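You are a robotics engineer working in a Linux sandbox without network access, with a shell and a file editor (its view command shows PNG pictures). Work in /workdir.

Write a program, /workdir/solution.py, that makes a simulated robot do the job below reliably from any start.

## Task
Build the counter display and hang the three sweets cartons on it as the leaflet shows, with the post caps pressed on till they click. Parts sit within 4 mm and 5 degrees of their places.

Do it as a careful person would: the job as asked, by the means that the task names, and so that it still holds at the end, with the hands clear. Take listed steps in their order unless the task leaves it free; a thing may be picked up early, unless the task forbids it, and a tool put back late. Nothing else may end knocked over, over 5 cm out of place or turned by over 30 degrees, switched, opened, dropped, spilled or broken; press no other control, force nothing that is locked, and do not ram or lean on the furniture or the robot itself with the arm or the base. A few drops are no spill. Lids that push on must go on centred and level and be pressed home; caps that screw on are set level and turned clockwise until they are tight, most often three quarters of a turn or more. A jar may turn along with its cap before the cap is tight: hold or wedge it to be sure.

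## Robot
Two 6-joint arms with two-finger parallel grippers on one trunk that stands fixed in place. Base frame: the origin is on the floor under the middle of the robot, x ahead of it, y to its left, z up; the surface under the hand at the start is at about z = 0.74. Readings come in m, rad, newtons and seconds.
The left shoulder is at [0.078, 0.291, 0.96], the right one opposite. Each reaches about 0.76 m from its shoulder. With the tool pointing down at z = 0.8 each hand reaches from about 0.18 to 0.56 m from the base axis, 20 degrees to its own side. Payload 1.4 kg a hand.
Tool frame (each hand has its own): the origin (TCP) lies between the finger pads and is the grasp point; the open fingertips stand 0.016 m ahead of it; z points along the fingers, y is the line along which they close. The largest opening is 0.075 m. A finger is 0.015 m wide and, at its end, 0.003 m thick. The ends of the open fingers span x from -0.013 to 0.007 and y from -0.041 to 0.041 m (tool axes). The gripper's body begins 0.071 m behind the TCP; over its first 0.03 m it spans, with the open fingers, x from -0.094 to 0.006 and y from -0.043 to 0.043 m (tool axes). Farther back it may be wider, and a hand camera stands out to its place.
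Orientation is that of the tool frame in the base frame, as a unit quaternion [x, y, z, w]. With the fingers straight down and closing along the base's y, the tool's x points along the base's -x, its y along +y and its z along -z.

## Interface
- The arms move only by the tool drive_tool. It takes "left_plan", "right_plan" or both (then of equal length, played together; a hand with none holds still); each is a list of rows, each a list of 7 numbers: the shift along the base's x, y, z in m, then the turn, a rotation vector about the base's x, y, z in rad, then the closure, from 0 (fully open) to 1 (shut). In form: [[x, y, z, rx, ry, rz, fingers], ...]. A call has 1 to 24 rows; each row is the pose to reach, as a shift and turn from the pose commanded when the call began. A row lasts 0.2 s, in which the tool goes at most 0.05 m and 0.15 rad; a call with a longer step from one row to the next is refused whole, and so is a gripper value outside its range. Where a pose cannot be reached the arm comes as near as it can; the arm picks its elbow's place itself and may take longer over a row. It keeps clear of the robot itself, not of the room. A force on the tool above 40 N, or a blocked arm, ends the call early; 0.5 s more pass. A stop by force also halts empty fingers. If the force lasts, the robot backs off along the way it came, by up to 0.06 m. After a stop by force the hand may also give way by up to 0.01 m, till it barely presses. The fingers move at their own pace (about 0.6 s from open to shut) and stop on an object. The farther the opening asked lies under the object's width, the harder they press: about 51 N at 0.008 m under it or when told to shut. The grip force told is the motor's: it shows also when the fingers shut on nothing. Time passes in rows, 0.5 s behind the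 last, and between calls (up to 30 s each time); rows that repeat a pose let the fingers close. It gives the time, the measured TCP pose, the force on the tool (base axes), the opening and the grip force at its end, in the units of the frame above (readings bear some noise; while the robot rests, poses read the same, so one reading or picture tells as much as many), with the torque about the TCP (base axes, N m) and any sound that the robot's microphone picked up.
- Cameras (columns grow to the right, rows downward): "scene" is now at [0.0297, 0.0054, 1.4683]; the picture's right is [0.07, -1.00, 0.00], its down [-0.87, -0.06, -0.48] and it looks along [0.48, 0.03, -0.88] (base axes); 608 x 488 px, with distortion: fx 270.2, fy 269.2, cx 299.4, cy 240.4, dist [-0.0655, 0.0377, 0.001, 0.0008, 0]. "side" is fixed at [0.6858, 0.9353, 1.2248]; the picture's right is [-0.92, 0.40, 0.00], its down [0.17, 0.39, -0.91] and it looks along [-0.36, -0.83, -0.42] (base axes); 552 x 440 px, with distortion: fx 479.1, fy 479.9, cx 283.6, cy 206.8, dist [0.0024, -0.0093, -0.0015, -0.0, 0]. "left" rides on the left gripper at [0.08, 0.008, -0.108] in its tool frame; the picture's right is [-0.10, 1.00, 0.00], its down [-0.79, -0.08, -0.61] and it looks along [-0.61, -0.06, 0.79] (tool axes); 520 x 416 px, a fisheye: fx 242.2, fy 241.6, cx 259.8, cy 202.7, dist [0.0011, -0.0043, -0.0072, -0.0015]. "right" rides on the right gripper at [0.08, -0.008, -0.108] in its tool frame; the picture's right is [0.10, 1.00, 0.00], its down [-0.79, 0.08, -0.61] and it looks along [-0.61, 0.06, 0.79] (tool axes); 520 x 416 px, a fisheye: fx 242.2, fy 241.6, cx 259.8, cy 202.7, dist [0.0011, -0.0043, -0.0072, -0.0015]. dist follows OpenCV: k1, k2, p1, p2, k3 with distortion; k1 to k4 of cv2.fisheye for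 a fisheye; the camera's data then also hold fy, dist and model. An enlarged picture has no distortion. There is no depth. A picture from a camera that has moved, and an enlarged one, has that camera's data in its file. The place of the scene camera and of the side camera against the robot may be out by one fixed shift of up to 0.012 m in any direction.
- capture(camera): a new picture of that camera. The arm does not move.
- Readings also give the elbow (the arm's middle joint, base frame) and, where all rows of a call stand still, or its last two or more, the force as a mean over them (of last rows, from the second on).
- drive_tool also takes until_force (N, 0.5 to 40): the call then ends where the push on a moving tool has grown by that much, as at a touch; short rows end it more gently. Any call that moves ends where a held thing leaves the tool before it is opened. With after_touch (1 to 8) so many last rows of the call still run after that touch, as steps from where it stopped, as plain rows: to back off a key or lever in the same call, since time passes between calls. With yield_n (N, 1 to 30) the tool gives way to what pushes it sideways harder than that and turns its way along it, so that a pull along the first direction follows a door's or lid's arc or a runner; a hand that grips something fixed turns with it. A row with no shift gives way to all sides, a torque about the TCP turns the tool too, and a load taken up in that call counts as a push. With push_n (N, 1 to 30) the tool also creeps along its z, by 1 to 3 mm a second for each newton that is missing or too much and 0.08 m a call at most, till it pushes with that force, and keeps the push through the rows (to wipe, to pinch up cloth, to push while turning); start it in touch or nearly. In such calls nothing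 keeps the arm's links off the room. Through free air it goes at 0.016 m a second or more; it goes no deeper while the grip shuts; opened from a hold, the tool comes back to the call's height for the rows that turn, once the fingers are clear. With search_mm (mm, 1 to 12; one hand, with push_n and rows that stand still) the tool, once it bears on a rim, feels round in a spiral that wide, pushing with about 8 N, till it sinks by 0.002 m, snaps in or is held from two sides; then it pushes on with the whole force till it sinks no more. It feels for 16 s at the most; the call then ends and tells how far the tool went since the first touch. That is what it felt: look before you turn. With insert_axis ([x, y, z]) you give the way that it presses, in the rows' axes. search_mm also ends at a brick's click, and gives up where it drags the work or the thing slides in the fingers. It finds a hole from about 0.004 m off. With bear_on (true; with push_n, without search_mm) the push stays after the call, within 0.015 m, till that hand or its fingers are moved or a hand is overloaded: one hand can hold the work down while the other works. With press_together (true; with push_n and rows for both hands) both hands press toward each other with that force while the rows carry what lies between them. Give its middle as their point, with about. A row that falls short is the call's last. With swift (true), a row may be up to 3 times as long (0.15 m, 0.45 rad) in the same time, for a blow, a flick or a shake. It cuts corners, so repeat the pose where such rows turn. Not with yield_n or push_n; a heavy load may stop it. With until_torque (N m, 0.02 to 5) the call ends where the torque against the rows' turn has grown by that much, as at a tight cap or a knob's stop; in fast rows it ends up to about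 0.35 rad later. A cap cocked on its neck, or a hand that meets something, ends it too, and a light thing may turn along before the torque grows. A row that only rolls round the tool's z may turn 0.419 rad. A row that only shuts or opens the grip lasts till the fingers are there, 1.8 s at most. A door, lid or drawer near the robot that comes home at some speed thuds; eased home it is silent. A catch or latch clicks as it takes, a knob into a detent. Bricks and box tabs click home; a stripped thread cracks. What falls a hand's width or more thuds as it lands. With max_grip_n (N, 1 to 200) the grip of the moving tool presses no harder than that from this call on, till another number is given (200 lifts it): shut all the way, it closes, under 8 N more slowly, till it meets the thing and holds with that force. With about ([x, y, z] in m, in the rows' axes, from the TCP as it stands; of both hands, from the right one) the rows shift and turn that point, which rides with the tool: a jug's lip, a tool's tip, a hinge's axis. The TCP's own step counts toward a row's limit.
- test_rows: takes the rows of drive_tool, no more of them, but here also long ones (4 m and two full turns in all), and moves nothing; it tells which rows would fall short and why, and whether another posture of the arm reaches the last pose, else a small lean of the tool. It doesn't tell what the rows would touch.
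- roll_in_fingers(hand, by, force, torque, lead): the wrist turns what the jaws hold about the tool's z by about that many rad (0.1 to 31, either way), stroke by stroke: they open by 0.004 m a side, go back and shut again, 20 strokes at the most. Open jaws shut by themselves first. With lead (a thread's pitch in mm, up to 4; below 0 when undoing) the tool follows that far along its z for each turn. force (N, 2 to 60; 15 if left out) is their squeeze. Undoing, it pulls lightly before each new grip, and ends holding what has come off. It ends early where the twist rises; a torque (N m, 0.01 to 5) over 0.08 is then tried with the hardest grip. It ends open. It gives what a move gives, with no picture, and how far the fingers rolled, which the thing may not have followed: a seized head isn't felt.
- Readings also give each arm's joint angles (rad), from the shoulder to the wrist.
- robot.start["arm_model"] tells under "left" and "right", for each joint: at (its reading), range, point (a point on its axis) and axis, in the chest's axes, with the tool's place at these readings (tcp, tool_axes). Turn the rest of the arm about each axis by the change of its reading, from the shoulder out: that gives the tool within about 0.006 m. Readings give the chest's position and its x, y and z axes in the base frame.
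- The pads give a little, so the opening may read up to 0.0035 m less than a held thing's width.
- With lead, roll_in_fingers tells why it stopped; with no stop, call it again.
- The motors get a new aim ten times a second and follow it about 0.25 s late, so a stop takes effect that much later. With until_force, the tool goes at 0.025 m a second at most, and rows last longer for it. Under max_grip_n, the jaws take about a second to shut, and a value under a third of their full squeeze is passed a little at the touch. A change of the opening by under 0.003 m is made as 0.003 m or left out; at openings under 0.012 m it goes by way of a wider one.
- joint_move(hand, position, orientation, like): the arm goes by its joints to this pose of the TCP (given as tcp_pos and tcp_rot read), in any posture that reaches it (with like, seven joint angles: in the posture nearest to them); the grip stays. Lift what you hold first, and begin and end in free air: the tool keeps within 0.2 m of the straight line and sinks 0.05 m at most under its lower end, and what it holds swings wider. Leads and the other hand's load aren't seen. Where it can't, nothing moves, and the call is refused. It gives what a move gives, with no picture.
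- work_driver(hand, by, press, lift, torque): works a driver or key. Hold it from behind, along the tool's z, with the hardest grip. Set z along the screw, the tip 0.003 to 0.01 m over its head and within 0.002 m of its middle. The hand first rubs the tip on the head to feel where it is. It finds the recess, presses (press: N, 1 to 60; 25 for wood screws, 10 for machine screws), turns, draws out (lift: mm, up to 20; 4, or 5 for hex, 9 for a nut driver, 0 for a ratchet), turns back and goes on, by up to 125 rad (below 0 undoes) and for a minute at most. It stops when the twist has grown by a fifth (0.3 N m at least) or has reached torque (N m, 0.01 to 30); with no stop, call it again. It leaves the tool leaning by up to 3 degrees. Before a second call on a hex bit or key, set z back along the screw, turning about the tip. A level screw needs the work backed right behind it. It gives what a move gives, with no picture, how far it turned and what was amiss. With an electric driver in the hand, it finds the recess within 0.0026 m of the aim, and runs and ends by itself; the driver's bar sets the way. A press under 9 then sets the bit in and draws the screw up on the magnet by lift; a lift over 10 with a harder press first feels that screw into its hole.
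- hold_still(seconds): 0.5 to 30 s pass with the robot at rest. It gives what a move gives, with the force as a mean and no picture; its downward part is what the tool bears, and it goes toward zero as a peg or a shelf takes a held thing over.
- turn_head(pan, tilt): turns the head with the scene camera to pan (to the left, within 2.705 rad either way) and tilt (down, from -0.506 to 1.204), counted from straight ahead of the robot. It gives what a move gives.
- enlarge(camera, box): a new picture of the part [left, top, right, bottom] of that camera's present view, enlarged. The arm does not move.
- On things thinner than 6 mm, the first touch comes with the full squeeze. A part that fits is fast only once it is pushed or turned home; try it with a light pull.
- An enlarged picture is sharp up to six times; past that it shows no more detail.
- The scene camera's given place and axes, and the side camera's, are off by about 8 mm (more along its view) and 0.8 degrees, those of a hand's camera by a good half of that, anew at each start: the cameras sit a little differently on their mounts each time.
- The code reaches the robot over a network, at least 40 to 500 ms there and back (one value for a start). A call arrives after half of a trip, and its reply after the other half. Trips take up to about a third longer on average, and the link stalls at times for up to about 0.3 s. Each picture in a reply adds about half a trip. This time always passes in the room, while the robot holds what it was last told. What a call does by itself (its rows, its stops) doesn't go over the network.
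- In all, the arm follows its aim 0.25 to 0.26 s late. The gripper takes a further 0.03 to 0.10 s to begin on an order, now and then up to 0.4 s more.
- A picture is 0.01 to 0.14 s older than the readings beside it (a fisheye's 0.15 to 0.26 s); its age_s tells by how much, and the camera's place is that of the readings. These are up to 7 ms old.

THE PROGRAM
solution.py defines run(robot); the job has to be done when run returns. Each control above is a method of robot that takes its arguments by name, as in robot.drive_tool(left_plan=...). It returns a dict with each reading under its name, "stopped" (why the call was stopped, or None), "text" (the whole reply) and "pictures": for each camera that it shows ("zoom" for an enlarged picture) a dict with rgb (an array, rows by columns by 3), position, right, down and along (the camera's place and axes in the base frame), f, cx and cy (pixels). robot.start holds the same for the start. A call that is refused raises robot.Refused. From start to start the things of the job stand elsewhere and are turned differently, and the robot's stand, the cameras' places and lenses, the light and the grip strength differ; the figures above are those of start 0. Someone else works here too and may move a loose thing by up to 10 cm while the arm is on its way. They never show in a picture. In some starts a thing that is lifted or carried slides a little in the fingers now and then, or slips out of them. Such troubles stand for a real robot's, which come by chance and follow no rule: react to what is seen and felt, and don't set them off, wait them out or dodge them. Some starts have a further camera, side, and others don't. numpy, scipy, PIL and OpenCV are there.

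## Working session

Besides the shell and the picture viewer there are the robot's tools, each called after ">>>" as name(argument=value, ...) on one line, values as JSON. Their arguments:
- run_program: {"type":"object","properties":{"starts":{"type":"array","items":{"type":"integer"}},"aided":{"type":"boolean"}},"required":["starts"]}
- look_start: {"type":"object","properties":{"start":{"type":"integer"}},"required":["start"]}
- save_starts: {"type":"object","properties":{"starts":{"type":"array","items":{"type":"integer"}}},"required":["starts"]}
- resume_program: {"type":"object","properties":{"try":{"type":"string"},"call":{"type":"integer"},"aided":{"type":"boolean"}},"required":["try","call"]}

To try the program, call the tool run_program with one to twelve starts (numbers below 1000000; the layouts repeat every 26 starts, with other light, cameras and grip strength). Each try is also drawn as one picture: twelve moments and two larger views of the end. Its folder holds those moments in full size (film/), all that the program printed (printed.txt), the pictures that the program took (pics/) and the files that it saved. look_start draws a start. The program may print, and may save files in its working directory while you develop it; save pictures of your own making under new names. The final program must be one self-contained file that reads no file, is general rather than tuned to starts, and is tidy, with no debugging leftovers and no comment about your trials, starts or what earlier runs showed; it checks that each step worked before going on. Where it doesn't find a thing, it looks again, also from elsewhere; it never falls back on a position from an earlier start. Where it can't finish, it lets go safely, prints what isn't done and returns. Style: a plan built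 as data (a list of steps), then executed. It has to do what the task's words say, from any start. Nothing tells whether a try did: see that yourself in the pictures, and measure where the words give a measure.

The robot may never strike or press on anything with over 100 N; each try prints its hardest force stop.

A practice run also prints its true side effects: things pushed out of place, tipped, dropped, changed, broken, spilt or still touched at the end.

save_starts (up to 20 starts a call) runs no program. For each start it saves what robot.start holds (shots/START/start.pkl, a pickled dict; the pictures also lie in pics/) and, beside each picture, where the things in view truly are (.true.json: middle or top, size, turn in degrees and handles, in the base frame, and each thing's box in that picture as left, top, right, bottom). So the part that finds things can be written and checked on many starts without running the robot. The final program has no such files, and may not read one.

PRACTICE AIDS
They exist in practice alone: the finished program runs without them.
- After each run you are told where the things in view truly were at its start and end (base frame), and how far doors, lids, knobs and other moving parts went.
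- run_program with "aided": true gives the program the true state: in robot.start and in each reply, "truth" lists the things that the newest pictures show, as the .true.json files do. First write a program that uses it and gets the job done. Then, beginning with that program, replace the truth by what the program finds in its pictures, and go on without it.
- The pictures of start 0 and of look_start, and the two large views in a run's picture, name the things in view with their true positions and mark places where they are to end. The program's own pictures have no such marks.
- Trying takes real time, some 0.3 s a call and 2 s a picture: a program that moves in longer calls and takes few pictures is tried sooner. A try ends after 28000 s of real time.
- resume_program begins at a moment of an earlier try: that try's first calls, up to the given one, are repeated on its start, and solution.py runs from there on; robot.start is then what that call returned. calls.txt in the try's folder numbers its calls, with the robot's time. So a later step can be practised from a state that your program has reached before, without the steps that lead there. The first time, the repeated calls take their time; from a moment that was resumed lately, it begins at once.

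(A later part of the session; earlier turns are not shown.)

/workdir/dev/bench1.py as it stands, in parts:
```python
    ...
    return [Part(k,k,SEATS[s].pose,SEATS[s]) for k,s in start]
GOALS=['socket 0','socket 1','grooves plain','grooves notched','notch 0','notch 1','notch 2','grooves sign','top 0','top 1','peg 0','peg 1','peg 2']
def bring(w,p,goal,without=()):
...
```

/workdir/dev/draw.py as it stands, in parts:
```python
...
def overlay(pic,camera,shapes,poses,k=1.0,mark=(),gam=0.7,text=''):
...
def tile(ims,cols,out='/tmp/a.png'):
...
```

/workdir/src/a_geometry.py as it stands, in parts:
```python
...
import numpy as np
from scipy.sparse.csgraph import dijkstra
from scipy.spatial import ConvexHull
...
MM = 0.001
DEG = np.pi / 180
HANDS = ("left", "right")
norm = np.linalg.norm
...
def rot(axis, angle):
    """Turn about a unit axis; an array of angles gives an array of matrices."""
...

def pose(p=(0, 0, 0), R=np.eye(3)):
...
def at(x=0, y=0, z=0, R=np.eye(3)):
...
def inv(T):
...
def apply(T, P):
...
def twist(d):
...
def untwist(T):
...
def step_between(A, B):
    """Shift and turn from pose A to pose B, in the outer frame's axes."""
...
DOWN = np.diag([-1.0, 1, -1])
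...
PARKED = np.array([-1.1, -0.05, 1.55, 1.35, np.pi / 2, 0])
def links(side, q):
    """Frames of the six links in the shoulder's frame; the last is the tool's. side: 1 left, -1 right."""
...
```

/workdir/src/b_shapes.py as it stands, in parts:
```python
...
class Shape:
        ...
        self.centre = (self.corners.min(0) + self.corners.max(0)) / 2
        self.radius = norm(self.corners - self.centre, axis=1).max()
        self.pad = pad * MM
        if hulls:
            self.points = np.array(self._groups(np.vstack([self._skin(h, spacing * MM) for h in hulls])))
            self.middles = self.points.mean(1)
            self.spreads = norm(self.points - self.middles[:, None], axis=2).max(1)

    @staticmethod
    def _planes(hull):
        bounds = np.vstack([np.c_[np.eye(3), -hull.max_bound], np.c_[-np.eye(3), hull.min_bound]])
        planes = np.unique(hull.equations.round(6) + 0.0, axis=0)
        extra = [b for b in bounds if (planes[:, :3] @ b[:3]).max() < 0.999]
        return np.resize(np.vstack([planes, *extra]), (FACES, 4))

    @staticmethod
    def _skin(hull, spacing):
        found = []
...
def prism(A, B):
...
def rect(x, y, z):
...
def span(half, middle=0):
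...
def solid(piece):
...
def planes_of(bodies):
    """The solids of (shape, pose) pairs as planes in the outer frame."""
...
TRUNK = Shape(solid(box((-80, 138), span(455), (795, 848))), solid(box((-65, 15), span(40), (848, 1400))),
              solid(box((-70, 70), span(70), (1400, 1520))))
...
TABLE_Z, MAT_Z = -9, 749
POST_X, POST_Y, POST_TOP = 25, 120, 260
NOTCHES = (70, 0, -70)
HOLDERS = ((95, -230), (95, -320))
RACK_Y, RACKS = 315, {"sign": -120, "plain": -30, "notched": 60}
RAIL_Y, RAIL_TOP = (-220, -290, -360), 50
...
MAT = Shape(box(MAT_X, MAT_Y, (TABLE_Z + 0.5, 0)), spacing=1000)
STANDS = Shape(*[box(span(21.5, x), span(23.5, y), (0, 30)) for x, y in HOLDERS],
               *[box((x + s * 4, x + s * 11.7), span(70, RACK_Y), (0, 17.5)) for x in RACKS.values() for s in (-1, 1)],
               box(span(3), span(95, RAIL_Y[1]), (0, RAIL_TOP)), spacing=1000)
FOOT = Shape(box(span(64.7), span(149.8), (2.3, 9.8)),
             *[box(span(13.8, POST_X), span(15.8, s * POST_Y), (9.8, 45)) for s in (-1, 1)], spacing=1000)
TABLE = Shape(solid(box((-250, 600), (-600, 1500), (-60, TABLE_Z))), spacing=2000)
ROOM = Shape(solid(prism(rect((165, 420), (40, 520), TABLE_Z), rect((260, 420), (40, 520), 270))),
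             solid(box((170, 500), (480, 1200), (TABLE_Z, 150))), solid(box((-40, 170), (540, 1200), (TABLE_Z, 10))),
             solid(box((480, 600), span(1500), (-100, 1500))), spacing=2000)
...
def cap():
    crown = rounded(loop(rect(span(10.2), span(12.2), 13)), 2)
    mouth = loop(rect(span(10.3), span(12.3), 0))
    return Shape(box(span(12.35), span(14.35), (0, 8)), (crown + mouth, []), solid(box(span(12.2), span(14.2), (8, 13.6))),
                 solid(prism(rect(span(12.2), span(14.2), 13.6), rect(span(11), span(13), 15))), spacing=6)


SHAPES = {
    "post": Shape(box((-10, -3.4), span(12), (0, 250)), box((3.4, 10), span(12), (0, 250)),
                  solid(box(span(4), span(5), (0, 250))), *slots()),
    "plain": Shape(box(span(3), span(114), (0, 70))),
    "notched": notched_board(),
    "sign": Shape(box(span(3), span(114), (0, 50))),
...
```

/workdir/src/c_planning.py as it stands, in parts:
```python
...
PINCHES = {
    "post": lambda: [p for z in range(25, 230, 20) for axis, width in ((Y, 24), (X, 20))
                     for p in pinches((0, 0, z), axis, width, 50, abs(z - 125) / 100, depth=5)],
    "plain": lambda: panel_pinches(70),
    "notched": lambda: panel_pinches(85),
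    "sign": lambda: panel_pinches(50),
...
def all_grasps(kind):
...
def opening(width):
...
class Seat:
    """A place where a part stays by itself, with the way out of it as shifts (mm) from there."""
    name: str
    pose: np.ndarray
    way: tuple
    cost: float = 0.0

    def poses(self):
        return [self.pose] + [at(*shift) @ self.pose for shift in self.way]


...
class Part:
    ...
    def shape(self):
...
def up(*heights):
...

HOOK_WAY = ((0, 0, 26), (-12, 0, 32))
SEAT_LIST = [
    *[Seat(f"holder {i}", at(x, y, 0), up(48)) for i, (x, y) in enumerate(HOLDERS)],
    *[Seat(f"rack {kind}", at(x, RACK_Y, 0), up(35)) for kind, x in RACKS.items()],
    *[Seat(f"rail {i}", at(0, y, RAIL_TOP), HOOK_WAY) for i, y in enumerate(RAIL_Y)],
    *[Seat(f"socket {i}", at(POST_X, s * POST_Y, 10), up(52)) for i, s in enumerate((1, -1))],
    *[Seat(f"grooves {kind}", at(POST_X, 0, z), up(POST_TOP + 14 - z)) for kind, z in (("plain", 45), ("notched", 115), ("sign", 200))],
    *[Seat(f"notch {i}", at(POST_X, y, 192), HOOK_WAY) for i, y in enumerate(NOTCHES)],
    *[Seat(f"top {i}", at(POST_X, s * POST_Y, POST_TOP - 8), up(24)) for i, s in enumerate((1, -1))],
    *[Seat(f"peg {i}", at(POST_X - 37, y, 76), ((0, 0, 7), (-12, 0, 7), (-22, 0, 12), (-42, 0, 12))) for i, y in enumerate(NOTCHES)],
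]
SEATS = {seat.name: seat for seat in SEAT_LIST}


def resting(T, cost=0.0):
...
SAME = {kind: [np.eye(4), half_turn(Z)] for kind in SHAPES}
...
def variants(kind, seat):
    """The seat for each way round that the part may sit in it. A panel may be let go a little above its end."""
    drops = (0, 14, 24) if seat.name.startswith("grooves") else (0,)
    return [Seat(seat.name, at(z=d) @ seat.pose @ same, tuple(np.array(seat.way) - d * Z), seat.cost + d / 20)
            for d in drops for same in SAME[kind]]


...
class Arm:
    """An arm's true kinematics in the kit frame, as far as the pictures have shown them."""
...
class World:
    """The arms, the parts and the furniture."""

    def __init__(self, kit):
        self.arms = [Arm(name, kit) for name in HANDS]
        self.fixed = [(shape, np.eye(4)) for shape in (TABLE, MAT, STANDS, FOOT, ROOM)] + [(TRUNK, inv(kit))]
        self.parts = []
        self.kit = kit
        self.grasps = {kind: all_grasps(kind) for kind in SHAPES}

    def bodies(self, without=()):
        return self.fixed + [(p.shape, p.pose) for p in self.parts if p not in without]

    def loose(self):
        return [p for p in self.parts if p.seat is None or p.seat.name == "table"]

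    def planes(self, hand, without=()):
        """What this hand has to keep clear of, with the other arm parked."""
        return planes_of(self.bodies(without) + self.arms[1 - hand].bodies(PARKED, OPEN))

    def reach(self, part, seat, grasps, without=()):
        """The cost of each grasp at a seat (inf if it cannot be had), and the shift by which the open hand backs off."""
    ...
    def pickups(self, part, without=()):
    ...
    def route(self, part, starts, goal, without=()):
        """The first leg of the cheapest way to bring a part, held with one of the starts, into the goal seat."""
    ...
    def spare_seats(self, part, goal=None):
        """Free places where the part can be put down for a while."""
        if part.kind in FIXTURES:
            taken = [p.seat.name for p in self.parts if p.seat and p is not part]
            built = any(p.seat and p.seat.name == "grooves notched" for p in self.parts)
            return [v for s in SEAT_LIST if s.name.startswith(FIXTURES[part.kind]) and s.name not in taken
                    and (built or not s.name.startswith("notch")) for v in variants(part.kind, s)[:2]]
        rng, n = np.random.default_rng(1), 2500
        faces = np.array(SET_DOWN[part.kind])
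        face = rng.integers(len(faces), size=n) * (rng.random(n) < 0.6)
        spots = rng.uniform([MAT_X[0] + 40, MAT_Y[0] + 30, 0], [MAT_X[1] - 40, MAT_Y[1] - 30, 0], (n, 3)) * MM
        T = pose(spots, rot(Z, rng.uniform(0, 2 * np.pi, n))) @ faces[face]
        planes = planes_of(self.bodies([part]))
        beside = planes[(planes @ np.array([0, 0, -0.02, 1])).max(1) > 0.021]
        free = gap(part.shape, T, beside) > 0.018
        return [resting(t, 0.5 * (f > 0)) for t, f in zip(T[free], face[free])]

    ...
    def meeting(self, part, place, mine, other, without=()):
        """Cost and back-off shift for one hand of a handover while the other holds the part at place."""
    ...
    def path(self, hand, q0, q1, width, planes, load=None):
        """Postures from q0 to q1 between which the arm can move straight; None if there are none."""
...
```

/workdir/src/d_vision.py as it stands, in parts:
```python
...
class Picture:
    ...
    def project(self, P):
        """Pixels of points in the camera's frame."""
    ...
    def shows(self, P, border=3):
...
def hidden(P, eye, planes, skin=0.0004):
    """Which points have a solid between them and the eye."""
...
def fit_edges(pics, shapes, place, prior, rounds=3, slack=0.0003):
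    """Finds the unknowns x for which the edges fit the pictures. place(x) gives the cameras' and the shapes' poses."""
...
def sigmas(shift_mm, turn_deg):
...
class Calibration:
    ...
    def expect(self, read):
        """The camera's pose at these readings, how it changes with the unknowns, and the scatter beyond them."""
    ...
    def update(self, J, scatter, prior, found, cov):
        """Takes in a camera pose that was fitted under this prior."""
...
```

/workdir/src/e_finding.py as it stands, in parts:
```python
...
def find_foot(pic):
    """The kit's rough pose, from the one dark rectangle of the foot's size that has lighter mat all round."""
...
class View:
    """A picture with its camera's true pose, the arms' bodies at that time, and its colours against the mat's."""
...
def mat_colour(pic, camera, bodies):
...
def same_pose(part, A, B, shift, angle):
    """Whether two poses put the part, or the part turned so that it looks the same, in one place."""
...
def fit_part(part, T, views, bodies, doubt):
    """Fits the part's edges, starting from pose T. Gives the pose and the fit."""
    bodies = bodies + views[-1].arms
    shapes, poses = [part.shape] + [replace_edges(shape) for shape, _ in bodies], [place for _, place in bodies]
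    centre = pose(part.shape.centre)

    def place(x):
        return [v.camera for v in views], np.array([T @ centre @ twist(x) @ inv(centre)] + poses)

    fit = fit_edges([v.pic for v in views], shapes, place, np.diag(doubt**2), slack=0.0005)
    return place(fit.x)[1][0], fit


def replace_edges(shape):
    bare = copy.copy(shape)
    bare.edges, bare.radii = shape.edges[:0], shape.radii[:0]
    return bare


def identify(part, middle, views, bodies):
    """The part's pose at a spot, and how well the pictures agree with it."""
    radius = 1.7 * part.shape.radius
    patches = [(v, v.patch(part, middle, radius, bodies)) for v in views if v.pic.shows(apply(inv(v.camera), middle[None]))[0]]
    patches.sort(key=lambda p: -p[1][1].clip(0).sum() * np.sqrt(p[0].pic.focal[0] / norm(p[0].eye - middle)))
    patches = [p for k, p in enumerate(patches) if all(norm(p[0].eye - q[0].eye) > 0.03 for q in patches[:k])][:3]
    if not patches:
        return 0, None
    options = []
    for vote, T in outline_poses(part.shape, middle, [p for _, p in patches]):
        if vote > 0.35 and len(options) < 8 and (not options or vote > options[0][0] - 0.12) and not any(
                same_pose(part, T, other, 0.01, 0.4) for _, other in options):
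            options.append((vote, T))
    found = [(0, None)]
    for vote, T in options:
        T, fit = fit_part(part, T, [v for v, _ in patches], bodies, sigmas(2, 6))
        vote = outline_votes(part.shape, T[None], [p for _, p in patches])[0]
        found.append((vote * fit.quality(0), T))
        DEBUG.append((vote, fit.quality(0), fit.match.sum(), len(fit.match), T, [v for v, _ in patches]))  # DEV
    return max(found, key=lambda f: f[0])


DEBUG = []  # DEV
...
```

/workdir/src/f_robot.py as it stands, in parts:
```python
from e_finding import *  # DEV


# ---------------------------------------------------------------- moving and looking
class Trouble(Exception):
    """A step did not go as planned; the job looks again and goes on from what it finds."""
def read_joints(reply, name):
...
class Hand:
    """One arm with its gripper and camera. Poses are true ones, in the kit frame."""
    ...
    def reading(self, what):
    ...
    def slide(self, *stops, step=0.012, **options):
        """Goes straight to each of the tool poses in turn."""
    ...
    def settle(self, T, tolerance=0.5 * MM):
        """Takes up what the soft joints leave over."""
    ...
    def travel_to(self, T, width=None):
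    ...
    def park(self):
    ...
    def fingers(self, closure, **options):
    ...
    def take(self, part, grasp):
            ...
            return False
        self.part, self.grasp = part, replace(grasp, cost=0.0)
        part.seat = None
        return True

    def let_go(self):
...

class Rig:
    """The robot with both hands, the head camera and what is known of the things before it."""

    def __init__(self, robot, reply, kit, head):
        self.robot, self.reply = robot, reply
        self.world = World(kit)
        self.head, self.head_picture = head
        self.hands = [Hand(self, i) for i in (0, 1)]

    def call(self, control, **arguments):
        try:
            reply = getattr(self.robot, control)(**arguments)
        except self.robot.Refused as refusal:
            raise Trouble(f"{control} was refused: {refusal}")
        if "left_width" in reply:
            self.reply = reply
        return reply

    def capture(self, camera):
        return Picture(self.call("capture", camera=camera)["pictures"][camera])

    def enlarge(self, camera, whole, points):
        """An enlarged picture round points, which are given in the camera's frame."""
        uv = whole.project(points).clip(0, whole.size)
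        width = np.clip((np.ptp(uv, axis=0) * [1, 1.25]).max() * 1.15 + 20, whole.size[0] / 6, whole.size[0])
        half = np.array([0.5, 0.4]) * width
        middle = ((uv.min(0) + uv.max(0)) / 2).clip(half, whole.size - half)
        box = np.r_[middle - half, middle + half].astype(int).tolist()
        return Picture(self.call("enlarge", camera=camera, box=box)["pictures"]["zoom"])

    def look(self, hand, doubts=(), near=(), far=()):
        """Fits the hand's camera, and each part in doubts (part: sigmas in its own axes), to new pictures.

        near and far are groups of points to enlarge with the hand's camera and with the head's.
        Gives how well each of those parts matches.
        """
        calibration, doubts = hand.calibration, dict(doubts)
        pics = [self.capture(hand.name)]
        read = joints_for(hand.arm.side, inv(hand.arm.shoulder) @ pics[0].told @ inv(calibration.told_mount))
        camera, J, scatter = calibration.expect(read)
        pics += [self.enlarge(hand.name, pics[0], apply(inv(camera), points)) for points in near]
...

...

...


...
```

View /tmp/a.png

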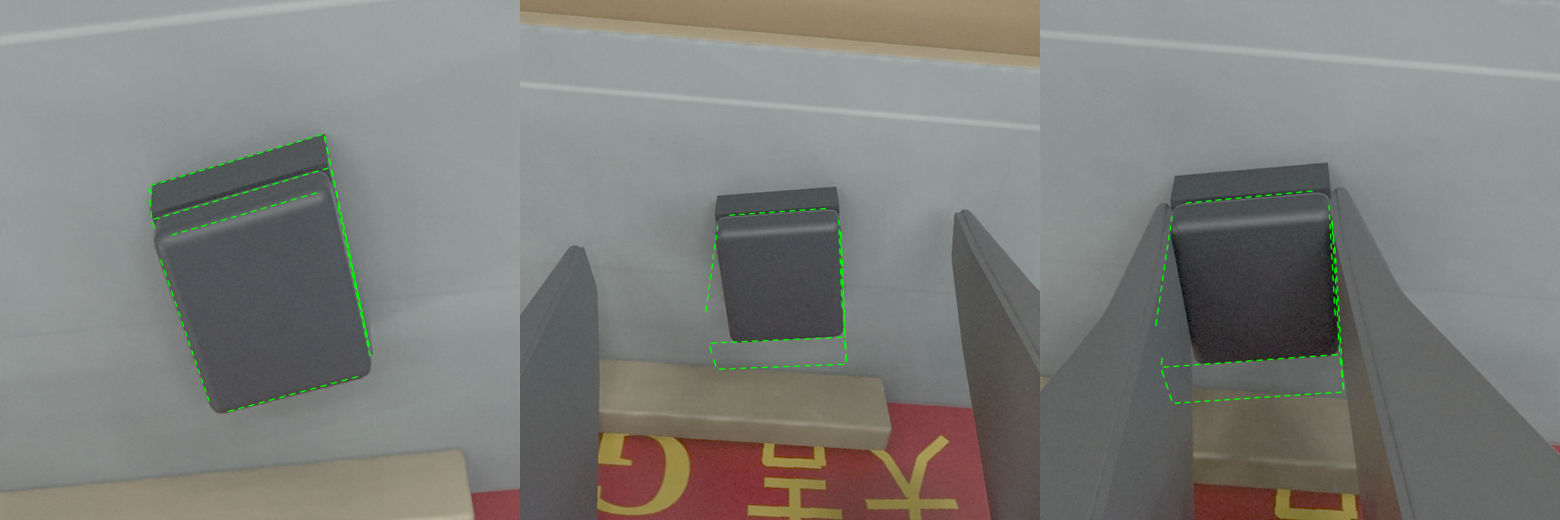

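```bash
cd /workdir; python - <<'E'
p='src/b_shapes.py';s=open(p).read()
s=s.replace('''solid(box(span(12.2), span(14.2), (8, 13.6))),
                 solid(prism(rect(span(12.2), span(14.2), 13.6), rect(span(11), span(13), 15))), spacing=6)''','''solid(box(span(12.5), span(14.5), (8, 13.2))),
                 solid(prism(rect(span(12.5), span(14.5), 13.2), rect(span(10.6), span(12.6), 15.2))), spacing=6)''')
s=s.replace('''    @staticmethod
    def _planes(hull):''','''    def bare(self):
        """The same shape with no edges to look for."""
        other = copy.copy(self)
        other.edges, other.radii = self.edges[:0], self.radii[:0]
        return other

    @staticmethod
    def _planes(hull):''')
s=s.replace('''SHAPES = {
''','''SHAPES = {
    "foot": FOOT,
''')
open(p,'w').write(s)

p='src/e_finding.py';s=open(p).read()
a=s.index('def replace_edges');b=s.index('def identify')
s=s[:a]+s[b:]
s=s.replace('replace_edges(shape)','shape.bare()')
open(p,'w').write(s)

p='src/c_planning.py';s=open(p).read()
s=s.replace("for shape in (TABLE, MAT, STANDS, FOOT, ROOM)]","for shape in (TABLE, MAT, STANDS, ROOM)]")
s=s.replace("{kind: all_grasps(kind) for kind in SHAPES}","{kind: all_grasps(kind) for kind in PINCHES}")
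s=s.replace("for p in self.parts if p not in without]\n\n    def loose","for p in self.parts if p not in without and p.pose is not None]\n\n    def loose")
s=s.replace('''        return [p for p in self.parts if p.seat is None or p.seat.name == "table"]
''','''        return [p for p in self.parts if p.seat and p.seat.name == "table"]

    def in_seat(self, name):
        return next((p for p in self.parts if p.seat and p.seat.name == name), None)

    def mates(self, seat):
        return [part for name in seat.mates if (part := self.in_seat(name))]

    def as_built(self, seat):
        """The seat, moved along with the parts that make it."""
        mates = self.mates(seat)
        if not mates:
            return seat
        ideal, real = (np.vstack([apply(T(p), p.shape.corners) for p in mates]) for T in (lambda p: p.seat.pose, lambda p: p.pose))
        R = Rotation.align_vectors(real - real.mean(0), ideal - ideal.mean(0))[0].as_matrix()
        return replace(seat, pose=pose(real.mean(0) - R @ ideal.mean(0), R) @ seat.pose)
''')
s=s.replace('''    cost: float = 0.0

    def poses''','''    cost: float = 0.0
    mates: tuple = ()   # the seats of the parts that make this one

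    def poses''')
a=s.index('SEAT_LIST = [');b=s.index('SEATS = {')
s=s[:a]+'''SEAT_LIST = [
    Seat("mat", at(), ()),
    *[Seat(f"holder {i}", at(x, y, 0), up(48)) for i, (x, y) in enumerate(HOLDERS)],
    *[Seat(f"rack {kind}", at(x, RACK_Y, 0), up(35)) for kind, x in RACKS.items()],
    *[Seat(f"rail {i}", at(0, y, RAIL_TOP), HOOK_WAY) for i, y in enumerate(RAIL_Y)],
    *[Seat(f"socket {i}", at(POST_X, s * POST_Y, 10), up(52), mates=("mat",)) for i, s in enumerate((1, -1))],
    *[Seat(f"grooves {kind}", at(POST_X, 0, z), up(POST_TOP + 14 - z), mates=("socket 0", "socket 1"))
      for kind, z in (("plain", 45), ("notched", 115), ("sign", 200))],
    *[Seat(f"notch {i}", at(POST_X, y, 192), HOOK_WAY, mates=("grooves notched",)) for i, y in enumerate(NOTCHES)],
    *[Seat(f"top {i}", at(POST_X, s * POST_Y, POST_TOP - 8), up(22), mates=(f"socket {i}",)) for i, s in enumerate((1, -1))],
    *[Seat(f"peg {i}", at(POST_X - 37, y, 76), PEG_WAY, mates=(f"notch {i}",)) for i, y in enumerate(NOTCHES)],
]
'''+s[b:]
s=s.replace('''HOOK_WAY = ((0, 0, 26), (-12, 0, 32))
''','''HOOK_WAY = ((0, 0, 26), (-12, 0, 32))
PEG_WAY = ((0, 0, 7), (-12, 0, 7), (-22, 0, 12), (-42, 0, 12))
''')
s=s.replace('''[Seat(seat.name, at(z=d) @ seat.pose @ same, tuple(np.array(seat.way) - d * Z), seat.cost + d / 20)
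''','''[replace(seat, pose=at(z=d) @ seat.pose @ same, way=tuple(np.array(seat.way) - d * Z), cost=seat.cost + d / 20)
''')
open(p,'w').write(s)

p='src/f_robot.py';s=open(p).read()
a=s.index('class Rig:')
s=s[:a]+'''class Rig:
    """The robot with both hands and the head camera, and what is known of the things before it."""

    def __init__(self, robot):
        self.robot, self.reply = robot, robot.start
        self.fold_arms()
        self.call("turn_head", pan=0, tilt=0.95)
        self.head_picture = self.capture("scene")
        kit = find_foot(self.head_picture)
        self.world = World(kit)
        self.world.parts = [Part(name, kind, SEATS[seat].pose, SEATS[seat], colour) for name, kind, colour, seat in PACKED]
        self.head = inv(kit) @ self.head_picture.told
        self.fit_head([self.head_picture], np.r_[sigmas(8, 0.8)[:5], 2 * DEG])
        kit = self.head_picture.told @ inv(self.head)
        self.world.place(pose([*kit[:2, 3], MAT_Z * MM], rot(Z, np.arctan2(kit[1, 0], kit[0, 0]))))
        self.hands = [Hand(self, i) for i in (0, 1)]
        self.mat = {name: mat_colour(self.head_picture, self.head, self.world.standing()) for name in ("scene", *HANDS)}

    def call(self, control, **arguments):
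        try:
            reply = getattr(self.robot, control)(**arguments)
        except self.robot.Refused as refusal:
            raise Trouble(f"{control} was refused: {refusal}")
        if "left_width" in reply:
            self.reply = reply
        TRACE.call(self, control, arguments, reply)  # DEV
        return reply

    def fold_arms(self):
        """Swings both arms out to the sides, high over the table and out of the head's view."""
        plans = {}
        for name, side in zip(HANDS, (1, -1)):
            T = links(side, np.linspace(read_joints(self.reply, name), PARKED, 23))[-1]
            plans[name + "_plan"] = np.c_[step_between(T[0], T[1:]), np.zeros(22)].tolist()
        self.call("drive_tool", **plans)

    def capture(self, camera):
        return Picture(self.call("capture", camera=camera)["pictures"][camera])

    def enlarge(self, camera, whole, points):
        """An enlarged picture round points, which are given in the camera's frame."""
        uv = whole.project(points).clip(0, whole.size)
        width = np.clip((np.ptp(uv, axis=0) * [1, 1.25]).max() * 1.15 + 10, whole.size[0] / 6, whole.size[0])
        half = np.array([0.5, 0.4]) * width
        middle = ((uv.min(0) + uv.max(0)) / 2).clip(half, whole.size - half)
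        box = np.r_[middle - half, middle + half].astype(int).tolist()
        return Picture(self.call("enlarge", camera=camera, box=box)["pictures"]["zoom"])

    def arms(self):
        return [body for hand in self.hands for body in hand.bodies()]

    def fit_head(self, pics, doubt):
        shapes, poses = zip(*self.world.bodies(self.world.loose()))
        fit = fit_edges(pics, shapes, lambda x: ([twist(x) @ self.head] * len(pics), np.array(poses)), np.diag(doubt**2))
        if fit.match.mean() < 0.3:
            raise Trouble("the kit is not to be seen on the table")
        self.head = twist(fit.x) @ self.head

    def tiles(self):
        """The whole work top in enlarged pictures from the head."""
        return [self.enlarge("scene", self.head_picture, apply(inv(self.head), np.array(rect(span(120, x), span(150, y), 20)) * MM))
                for x in (-120, 150) for y in (-430, -145, 145, 430)]

    def head_views(self, pics):
        return [View(pic, self.head, self.arms(), self.mat["scene"]) for pic in pics]

    def look(self, hand, doubts=(), spots=(), unsure=()):
        """Fits the hand's camera, and each part in doubts (part: covariance about its middle), to new pictures.

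        spots are groups of points to enlarge, with the hand's camera and with the head's. Parts in unsure are left out.
        Gives how well each doubted part matches, and the views.
        """
        calibration, doubts, world = hand.calibration, dict(doubts), self.world
        whole = self.capture(hand.name)
        read = hand.read
        camera, J, scatter = calibration.expect(read)
        if hand.part:
            hand.part.pose = camera @ inv(calibration.mount) @ inv(hand.grasp.tool)
        parts = list(doubts) + [p for p in world.parts if p not in doubts and p not in unsure and p.pose is not None]
        own = hand.bodies()
        bodies = [(p.shape.bare() if p in world.loose() and p not in doubts else p.shape, p.pose) for p in parts]
        bodies += world.fixed + self.hands[1 - hand.index].bodies() + own
        shapes, poses = [b[0] for b in bodies], np.array([b[1] for b in bodies])
        riding = [k for k, p in enumerate(parts) if p is hand.part] + list(range(len(bodies) - len(own), len(bodies)))
        centres = pose(np.array([p.shape.centre for p in doubts]).reshape(-1, 3))

        def enlarged(name, picture, eye):
            found = []
            for points in spots:
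                seen = apply(inv(eye), points)
                shown = picture.shows(seen)
                if (shown & ~hidden(points, eye[:3, 3], planes_of(self.arms()))).mean() > 0.15:
                    found.append(self.enlarge(name, picture, seen[shown]))
            return found

        near, far = [whole] + enlarged(hand.name, whole, camera), enlarged("scene", self.head_picture, self.head)

        def place(x):
            moves = twist(x.reshape(-1, 6))
            T = poses.copy()
            T[:len(doubts)] = T[:len(doubts)] @ centres @ moves[2:] @ inv(centres)
            T[riding] = camera @ moves[0] @ inv(camera) @ T[riding]
            return [camera @ moves[0]] * len(near) + [self.head @ moves[1]] * len(far), T

        prior = block_diag(2 * (J @ calibration.cov @ J.T + scatter), np.diag(sigmas(0.3, 0.02) ** 2), *doubts.values())
        fit = fit_edges(near + far, shapes, place, prior)
        cameras, found = place(fit.x)
        calibration.update(J, scatter, prior[:6, :6], fit.x[:6], np.linalg.inv(fit.information)[:6, :6])
        tool = cameras[0] @ inv(calibration.mount)
        hand.local = tool @ inv(calibration.tool(read))
        quality = {part: fit.quality(k) for k, part in enumerate(doubts)}
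        for k, part in enumerate(doubts):
            if quality[part] > SEEN:
                part.pose = found[k]
                if part is hand.part:
                    hand.grasp = replace(hand.grasp, tool=inv(part.pose) @ tool)
        colour = mat_colour(whole, cameras[0], world.standing() + self.arms())
        self.mat[hand.name] = self.mat[hand.name] if colour is None else colour
        TRACE.look(self, hand, near + far, cameras, shapes, poses, found, fit, doubts, quality)  # DEV
        return quality, [View(pic, cameras[0], self.arms(), self.mat[hand.name]) for pic in near] + self.head_views(far)


SEEN = 0.2
PACKED = [("foot", "foot", "black", "mat"),
          *[("post", "post", "blue", f"holder {i}") for i in (0, 1)],
          ("plain pegboard", "plain", "blue", "rack plain"),
          ("notched pegboard", "notched", "white", "rack notched"),
          *[("hook", "hook", "metal", f"rail {i}") for i in (0, 1, 2)],
          ("sign", "sign", "red", "rack sign")]
'''
s=s.replace("from e_finding import *  # DEV\n","from e_finding import *  # DEV\nfrom tracing import TRACE  # DEV\n")
s=s.replace("replace(grasp, cost=0.0)","replace(grasp, cost=np.zeros(()))")
open(p,'w').write(s)

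p='src/c_planning.py';s=open(p).read()
a=s.index('    def __init__(self, kit):\n        self.arms');b=s.index('    def bodies(self, without')
s=s[:a]+'''    def __init__(self, kit):
        self.parts = []
        self.grasps = {kind: all_grasps(kind) for kind in PINCHES}
        self.place(kit)

    def place(self, kit):
        """Sets the kit frame's pose in the robot's base frame."""
        self.kit = kit
        self.arms = [Arm(name, kit) for name in HANDS]
        self.fixed = [(shape, np.eye(4)) for shape in (TABLE, MAT, STANDS, ROOM)] + [(TRUNK, inv(kit))]

    def standing(self, without=()):
        """All bodies but the table and the mat."""
        return self.bodies(without)[2:]

'''+s[b:]
open(p,'w').write(s)
p='src/a_geometry.py';s=open(p).read()
s=s.replace("from scipy.sparse","from scipy.linalg import block_diag\nfrom scipy.sparse")
open(p,'w').write(s)
E
cat > src/g_job.py <<'E'
from f_robot import *  # DEV


# ---------------------------------------------------------------- the job

@dataclass(frozen=True)
class Step:
    words: str
    kind: str
    goal: str
    colour: str = None


PLAN = [
    Step("the left post into the foot", "post", "socket 0"),
    Step("the right post into the foot", "post", "socket 1"),
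    Step("the plain pegboard into the grooves", "plain", "grooves plain"),
    Step("the notched pegboard into the grooves", "notched", "grooves notched"),
    Step("the left hook into its notch", "hook", "notch 0"),
    Step("the middle hook into its notch", "hook", "notch 1"),
    Step("the right hook into its notch", "hook", "notch 2"),
    Step("the sign into the grooves", "sign", "grooves sign"),
    Step("the left cap onto its post", "cap", "top 0"),
    Step("the right cap onto its post", "cap", "top 1"),
    Step("the red carton onto the left hook", "carton", "peg 0", "red"),
    Step("the yellow carton onto the middle hook", "carton", "peg 1", "yellow"),
    Step("the pink carton onto the right hook", "carton", "peg 2", "pink"),
]

# Left-hand tool poses in the base frame (mm, then lean, heading and roll in degrees); the right hand's are mirrored.
LOOKOUTS = [(300, 250, 1000, 0, 0, 0), (350, 200, 970, 20, -50, 20), (330, 120, 980, 10, 40, -50), (380, 280, 960, 5, -20, -70)]


def ball(middle, radius):
    return middle + radius * np.vstack([np.zeros(3), np.eye(3), -np.eye(3)])


def nearest_same(part, T, like):
    """Pose T, turned so that the part looks the same and comes nearest to the pose like."""
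    return max((T @ same for same in SAME[part.kind]), key=lambda S: np.trace(S[:3, :3].T @ like[:3, :3]))


def doubt(part, frame, spread):
    """Covariance of a part's pose about its middle, from the spread of its shifts and turns in a frame of its own."""
    middle = inv(frame) @ pose(part.shape.centre)
    J = untwist(inv(middle) @ twist(1e-5 * np.eye(6)) @ middle).T / 1e-5 * spread
    return J @ J.T


def in_fingers(hand):
    return doubt(hand.part, hand.grasp.tool, np.array([3 * MM, 1 * MM, 3 * MM, 1.2 * DEG, 4 * DEG, 1.2 * DEG]))


def in_place(part):
    """How a part may sit in its fixture or in the display."""
    shift, angle = {"foot": (0.7, 0.15), "post": (0.7, 0.7), "hook": (1.5, 1.5), "cap": (1.5, 2), "carton": (4, 4)}.get(part.kind, (1.5, 1))
    return doubt(part, np.eye(4), sigmas(shift, angle))


class Job:
    def __init__(self, robot):
        self.rig = Rig(robot)
        self.world, self.hands = self.rig.world, self.rig.hands
        self.world.parts += [Part(f"{colour} carton", "carton", None, None, colour) for colour in ("red", "yellow", "pink")]
        self.world.parts += [Part("cap", "cap", None, None, "black") for _ in (0, 1)]

    # ---- looking

    def lookout(self, hand, k):
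        x, y, z, lean, heading, roll = LOOKOUTS[k]
        side = hand.arm.side
        hand.travel_to(inv(self.world.kit) @ at(x, side * y, z, rot(Z, side * heading * DEG) @ rot(Y, -lean * DEG) @ rot(Z, side * roll * DEG) @ DOWN))
        return self.rig.look(hand)[1]

    def survey(self):
        """Finds the head's place and the loose things, and learns each arm's errors."""
        tiles = self.rig.tiles()
        self.rig.fit_head(tiles, sigmas(3, 0.5))
        views = self.rig.head_views(tiles)
        self.search(views)
        for hand in self.hands:
            views += [view for k in range(len(LOOKOUTS)) for view in self.lookout(hand, k)]
            hand.park()
        for part in self.world.loose():
            self.recognise(part, views)
        self.search(views)

    def lost(self):
        return [p for p in self.world.parts if p.pose is None]

    def search(self, views):
        for part in self.lost():
            part.pose = search(part, views, self.world.standing())
            part.seat = None if part.pose is None else resting(part.pose)
            TRACE.found(self, part)  # DEV

    def recognise(self, part, views):
        """Finds a loose part anew near where it was; if it is not there, it counts as lost."""
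        score, T = identify(part, apply(part.pose, part.shape.centre), views, self.world.standing([part]))
        part.pose = nearest_same(part, T, part.pose) if score > 0.15 else None
        part.seat = None if part.pose is None else resting(part.pose)
        TRACE.found(self, part, score, views)  # DEV

    def find_lost(self):
        for hand in self.hands:
            hand.park()
        self.search(self.rig.head_views(self.rig.tiles()))
        for hand in self.hands:
            for k in range(len(LOOKOUTS)):
                if self.lost() and not hand.part:
                    self.search(self.lookout(hand, k))
            hand.park()

    def measure(self, hand, part, point):
        """Looks closely at a part that the hand is about to take at point, or has just left."""
        if part.seat.name == "table":
            spot = ball(apply(part.pose, part.shape.centre), min(part.shape.radius * 1.4, 0.1))
            self.recognise(part, self.rig.look(hand, spots=[spot], unsure=[part])[1])
        elif self.rig.look(hand, {part: in_place(part)}, [ball(point, 0.04)])[0][part] < SEEN:
            part.pose = part.seat = None
        if part.pose is None:
            raise Trouble(f"the {part.name} is not where it was")

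    def check_hold(self, hand, seat=None):
        """Measures how the part sits in the fingers, and where the parts stand that make the seat."""
        part, mates = hand.part, self.world.mates(seat) if seat else []
        mine, spots = apply(part.pose, part.shape.points.reshape(-1, 3)), []
        for mate in mates:
            theirs = apply(mate.pose, mate.shape.points.reshape(-1, 3))
            apart = norm(mine[:, None] - theirs, axis=2)
            close = apart < apart.min() + 0.022
            spots.append(np.vstack([mine[close.any(1)], theirs[close.any(0)]]))
        doubts = {part: in_fingers(hand), **{mate: in_place(mate) for mate in mates}}
        return self.rig.look(hand, doubts, spots or [mine[::7]])[0][part] > SEEN

    # ---- handling

    def holder(self, part):
        return next((hand for hand in self.hands if hand.part is part), None)

    def close_in(self, hand, part, grasp, back):
        """From the stand-off to the grasp; shuts the fingers."""
        T = part.pose @ grasp.tool
        hand.slide(T @ pose(0.8 * back))
        stopped = hand.slide(T, until_force=15)
        if not stopped or norm(step_between(hand.tool, T)[:3]) < 2.5 * MM:
            hand.settle(T)
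            if hand.take(part, grasp):
                return
        hand.slide(T @ pose(back))
        raise Trouble(f"the {hand.name} hand did not get hold of the {part.name}")

    def pick(self, hand, part, grasp):
        """Takes a part out of its seat. Gives False if it lies otherwise than thought, so that the grasp is off."""
        self.hands[1 - hand.index].park()
        back = self.world.reach(part, replace(part.seat, pose=part.pose), grasp[None])[1][0]
        expected = part.pose
        hand.travel_to(part.pose @ grasp.tool @ pose(back), opening(grasp.width))
        self.measure(hand, part, apply(part.pose, grasp.tool[:3, 3]))
        seat = replace(part.seat, pose=part.pose)
        if not same_pose(part, expected, part.pose, 1.5 * MM, 2 * DEG):
            if not same_pose(part, expected, part.pose, 8 * MM, 12 * DEG) or np.isinf(self.world.reach(part, seat, grasp[None])[0][0]):
                return False
        self.close_in(hand, part, grasp, back)
        hand.slide(*[T @ grasp.tool for T in seat.poses()[1:]])
        self.check_hold(hand)
        return True

    def hand_over(self, giver, leg):
        part, taker = giver.part, self.hands[1 - giver.index]
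        taker.park()
        giver.travel_to(leg.seat.pose @ giver.grasp.tool)
        self.check_hold(giver)
        back = self.world.meeting(part, leg.seat.pose, leg.taker, leg.grasp)[1]
        away = self.world.meeting(part, leg.seat.pose, leg.grasp, leg.taker)[1]
        taker.travel_to(part.pose @ leg.taker.tool @ pose(back), opening(leg.taker.width))
        spots = [ball(apply(part.pose, leg.taker.tool[:3, 3]), 0.05)]
        if self.rig.look(taker, {part: doubt(part, pose(part.shape.centre), sigmas(2, 1.5))}, spots)[0][part] < SEEN:
            raise Trouble(f"the {taker.name} hand does not see the {part.name}")
        self.close_in(taker, part, leg.taker, back)
        giver.let_go()
        giver.slide(giver.tool @ pose(away))
        giver.park()
        self.check_hold(taker)

    def put(self, hand, seat, back):
        """Brings the held part into a seat, lets go, backs off and looks at it."""
        part = hand.part
        self.hands[1 - hand.index].park()
        hand.travel_to(self.world.as_built(seat).poses()[-1] @ hand.grasp.tool)
        for force in (10, 14, 18, 22):
            for _ in range(3):
                self.check_hold(hand, seat)
                way = [T @ hand.grasp.tool for T in self.world.as_built(seat).poses()[::-1]]
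                miss = step_between(hand.tool, way[0])
                hand.settle(way[0])
                if norm(miss[:3]) + part.shape.radius * norm(miss[3:]) < 4 * MM:
                    break
            if self.enter(hand, seat, way, force):
                break
            hand.slide(*way[:len(way) - 1][::-1] if len(way) > 2 else way[:1])
        else:
            raise Trouble(f"the {part.name} does not go into place")
        hand.let_go()
        part.seat = SEATS.get(seat.name, seat)
        part.pose = nearest_same(part, self.world.as_built(part.seat).pose, part.seat.pose)
        point = hand.tool[:3, 3]
        hand.slide(hand.tool @ pose(back), step=0.008)
        self.measure(hand, part, point)

    def enter(self, hand, seat, way, force):
        if seat.name.startswith("top"):
            stopped = hand.slide(at(z=-12) @ way[-1], until_force=30)
            TRACE.say("cap", self.rig.reply["text"])  # DEV
            return "click" in self.rig.reply["text"]
        hand.slide(*way[1:], until_force=force)
        return norm(step_between(hand.tool, way[-1])[:3]) < 2.5 * MM

    def bring(self, part, goal):
        """Takes a part to the goal seat, by way of other seats or the other hand where one grasp will not do."""
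        leg = None
        for _ in range(12):
            hand = self.holder(part)
            if not (hand and leg and hand.index == leg.grasp.hand
                    and same_pose(part, inv(hand.grasp.tool), inv(leg.grasp.tool), 2 * MM, 3 * DEG)):
                leg = self.world.route(part, hand.grasp[None] if hand else self.world.pickups(part), goal)
                TRACE.leg(self, part, leg)  # DEV
            if leg is None:
                raise Trouble(f"no way to bring the {part.name} there")
            if not hand:
                self.pick(self.hands[leg.grasp.hand], part, leg.grasp)
            elif leg.taker is not None:
                self.hand_over(hand, leg)
            else:
                self.put(hand, leg.seat, self.world.reach(part, leg.seat, leg.grasp[None])[1][0])
                if leg.final:
                    return
        raise Trouble(f"the {part.name} does not get any nearer")

    def choose(self, step):
        goals = [s.goal for s in PLAN]
        free = [p for p in self.world.parts if p.kind == step.kind and step.colour in (None, p.colour)
                and not (p.seat and p.seat.name in goals)]
        if any(p.pose is None for p in free):
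            self.find_lost()
        free = [p for p in free if p.pose is not None]
        if not free:
            raise Trouble(f"no {step.kind} is to be found")
        return max(free, key=lambda p: (self.holder(p) is not None, p.pose[1, 3]))

    def do(self, step):
        self.bring(self.choose(step), SEATS[step.goal])
E
cat > dev/tracing.py <<'E'
import sys,os,time,pickle,copy
from draw import *
NAMES={'post':'grooved post','plain':'plain pegboard','notched':'notched pegboard','sign':'header sign','hook':'display hook','cap':'post cap','carton':'sweets carton','foot':'stand foot'}
class Trace:
    def __init__(s): s.n=0;s.k=0;s.t0=time.time();s.truth=[];s.K=None;s.f=None;s.t=0
    def say(s,*a):
        if s.f is None: s.f=open('trace.txt','a',buffering=1)
        print('[%d %.0f/%.0f]'%(s.n,s.t,time.time()-s.t0),*a,file=s.f)
    def call(s,rig,control,args,reply):
        s.n+=1;s.t=reply.get('time_s',s.t)
        if reply.get('truth'):
            s.truth=reply['truth']
            if s.K is None:
                c=[t['centre'] for t in s.truth if t['name']=='plain pegboard']
                if c: s.K=pose([c[0][0]+.03,c[0][1]-.315,.749])
        if control=='drive_tool':
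            h='left' if 'left_plan' in args else 'right';o={k:v for k,v in args.items() if 'plan' not in k}
            snd=[l for l in reply['text'].split('\n') if 'sound' in l.lower() or 'heard' in l.lower()]
            if o or reply['stopped'] or snd: s.say('   drive',h,len(args[h+'_plan']),o,'F',reply[h+'_force'],'w',reply[h+'_width'],reply[h+'_finger_force'],reply['stopped'] or '',*snd)
    def err(s,part):
        if s.K is None or part.pose is None: return ''
        c=apply(part.pose,part.shape.centre+([0,0,0] if part.kind!='foot' else [0,0,-.0016]))
        ts=[t for t in s.truth if NAMES[part.kind] in t['name'] and 'tilt' in t]
        if not ts: return ''
        t=min(ts,key=lambda t:norm(apply(inv(s.K),t['centre'])-c))
        yaw=(np.arctan2(part.pose[1,1],part.pose[0,1])/DEG-t['yaw']+90)%180-90
        return 'ERR%s yaw%.0f tilt %.0f/%d'%((1000*(c-apply(inv(s.K),t['centre']))).round(1).tolist(),yaw,np.arccos(part.pose[2,2].clip(-1,1))/DEG,t['tilt'])
    def look(s,rig,hand,pics,cameras,shapes,poses,found,fit,doubts,quality):
        s.k+=1;sd=np.sqrt(np.diag(np.linalg.inv(fit.information)))
        u=np.array([1e3]*3+[57.3]*3);f=lambda v:'['+' '.join('%.1f'%a for a in v*u)+']'
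        out='look%03d %s m%.2f/%d cam%s'%(s.k,hand.name[0],fit.match.mean() if len(fit.match) else 0,len(fit.match),f(fit.x[:6]))
        for k,p in enumerate(doubts): out+=' | %s q%.2f d%s %s'%(p.kind,quality[p],f(fit.x[12+6*k:18+6*k]),s.err(p))
        s.say(out);os.makedirs('looks',exist_ok=True)
        tile([overlay(p,c,shapes,found,1,range(len(doubts)),text='%d'%s.k) for p,c in zip(pics,cameras)],len(pics),'looks/%03d.jpg'%s.k)
        light=[]
        for p in pics: q=copy.copy(p);q.smooth=None;light.append(q)
        pickle.dump(dict(pics=light,cameras=cameras,poses=poses,found=found,kinds=[p.kind for p in doubts],doubts=list(doubts.values()),hand=hand.index,read=hand.read,tool=hand.tool,width=hand.reading('width'),
            world=[(p.kind,p.pose,p.seat and p.seat.name,p.colour) for p in rig.world.parts],truth=s.truth,K=s.K,mat=rig.mat,mount=hand.calibration.mount,joints=[h.joints for h in rig.hands],bases=[h.arm.base for h in rig.hands],kit=rig.world.kit),open('looks/%03d.pkl'%s.k,'wb'))
    def found(s,job,part,score=None,views=()):
        import e_finding
        s.say('found',part.name,None if part.pose is None else (1000*apply(part.pose,part.shape.centre)).round().tolist(),s.err(part),' '.join('%.2f*%.2f(t%.0f)'%(*d[:2],np.arccos(d[4][2,2])/DEG) for d in sorted(e_finding.DEBUG,key=lambda d:-d[0]*d[1])[:3]))
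        best=sorted(e_finding.DEBUG,key=lambda d:-d[0]*d[1])[:1]
        for d in best:
            os.makedirs('looks',exist_ok=True);s.k+=1
            tile([overlay(v.pic,v.camera,[part.shape],[d[4]],1,[0],text='%d'%s.k) for v in d[5]],len(d[5]),'looks/%03d.jpg'%s.k)
        e_finding.DEBUG.clear()
    def leg(s,job,part,leg):
        if leg is None: return s.say('leg',part.name,None)
        g=leg.grasp;s.say('leg',part.name,'%.1f'%leg.cost,HANDS[g.hand],'at',(1000*g.tool[:3,3]).round().tolist(),'z',g.tool[:3,2].round(2).tolist(),'w%.0f'%(g.width*1000),'->',leg.seat.name,(1000*leg.seat.pose[:3,3]).round().tolist())
    def save(s,job,name):
        robot=job.rig.robot;job.rig.robot=None;reply=job.rig.reply;job.rig.reply=None
        pickle.dump((job,s.K,s.n),open('state_%s.pkl'%name,'wb'));job.rig.robot=robot;job.rig.reply=reply;s.say('STATE',name,'call',s.n)
    def load(s,robot,path):
        job,s.K,s.n=pickle.load(open(path,'rb'));job.rig.robot=robot;job.rig.reply=robot.start;return job
TRACE=Trace()
E
cat > solution.py <<'E'
import sys; sys.path[:0]=['/workdir/src','/workdir/dev']
from g_job import *
def run(robot):
    job=Job(robot)
    try:
        job.survey()
        for k,step in enumerate(PLAN[:4]):
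            TRACE.save(job,str(k))
            job.do(step)
        TRACE.save(job,'end')
    except Trouble as t:
        TRACE.say('TROUBLE',t);print(t);TRACE.save(job,'fail')
E
python -c "
import sys; sys.path[:0]=['/workdir/src','/workdir/dev']
import g_job"
```

```text
(no output)
```

>>> run_program(starts=[27], aided=true)

```text
start 27: the program ran to its end; ended at 284 s after 204 calls; force stops 0; side effects: stand low is still touched; picture: runs/009_start27/film.png
truly, at the start (base frame, m): grooved post middle [0.56, -0.15, 0.874], turned -90.0 degrees; grooved post middle [0.56, -0.24, 0.874], turned -90.0 degrees; plain pegboard middle [0.435, 0.395, 0.784], turned -90.0 degrees; notched pegboard middle [0.525, 0.395, 0.791], turned -90.0 degrees; header sign middle [0.345, 0.395, 0.774], turned -90.0 degrees; display hook middle [0.438, -0.14, 0.781], turned -90.0 degrees; red sweets carton middle [0.295, 0.19, 0.797], turned 35.0 degrees; display hook middle [0.438, -0.21, 0.781], turned -90.0 degrees; yellow sweets carton middle [0.351, -0.086, 0.797], turned 59.0 degrees; display hook middle [0.438, -0.28, 0.781], turned -90.0 degrees; pink sweets carton middle [0.42, -0.447, 0.757], turned 17.0 degrees; post cap middle [0.299, 0.426, 0.757], turned -103.0 degrees; post cap middle [0.288, -0.047, 0.757], turned -103.0 degrees; stand board middle [0.435, 0.08, 0.769], turned -90.0 degrees; stand foot middle [0.465, 0.08, 0.771], turned -90.0 degrees
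truly, at the end (base frame, m): grooved post middle [0.49, 0.2, 0.884], turned -90.0 degrees; grooved post middle [0.49, -0.04, 0.884], turned -90.0 degrees; plain pegboard middle [0.49, 0.08, 1.049], turned -90.0 degrees; notched pegboard middle [0.525, 0.395, 0.791], turned -90.0 degrees; header sign middle [0.345, 0.395, 0.774], turned -90.0 degrees; display hook middle [0.437, -0.14, 0.78], turned -90.0 degrees; red sweets carton middle [0.295, 0.19, 0.797], turned 35.0 degrees; display hook middle [0.437, -0.21, 0.78], turned -90.0 degrees; yellow sweets carton middle [0.351, -0.086, 0.797], turned 59.0 degrees; display hook middle [0.437, -0.28, 0.78], turned -90.0 degrees; pink sweets carton middle [0.42, -0.447, 0.757], turned 17.0 degrees; post cap middle [0.299, 0.426, 0.757], turned -103.0 degrees; post cap middle [0.288, -0.047, 0.757], turned -103.0 degrees; stand foot middle [0.465, 0.08, 0.771], turned -90.0 degrees; stand board middle [0.435, 0.08, 0.769], turned -90.0 degrees
the plain pegboard does not go into place
```

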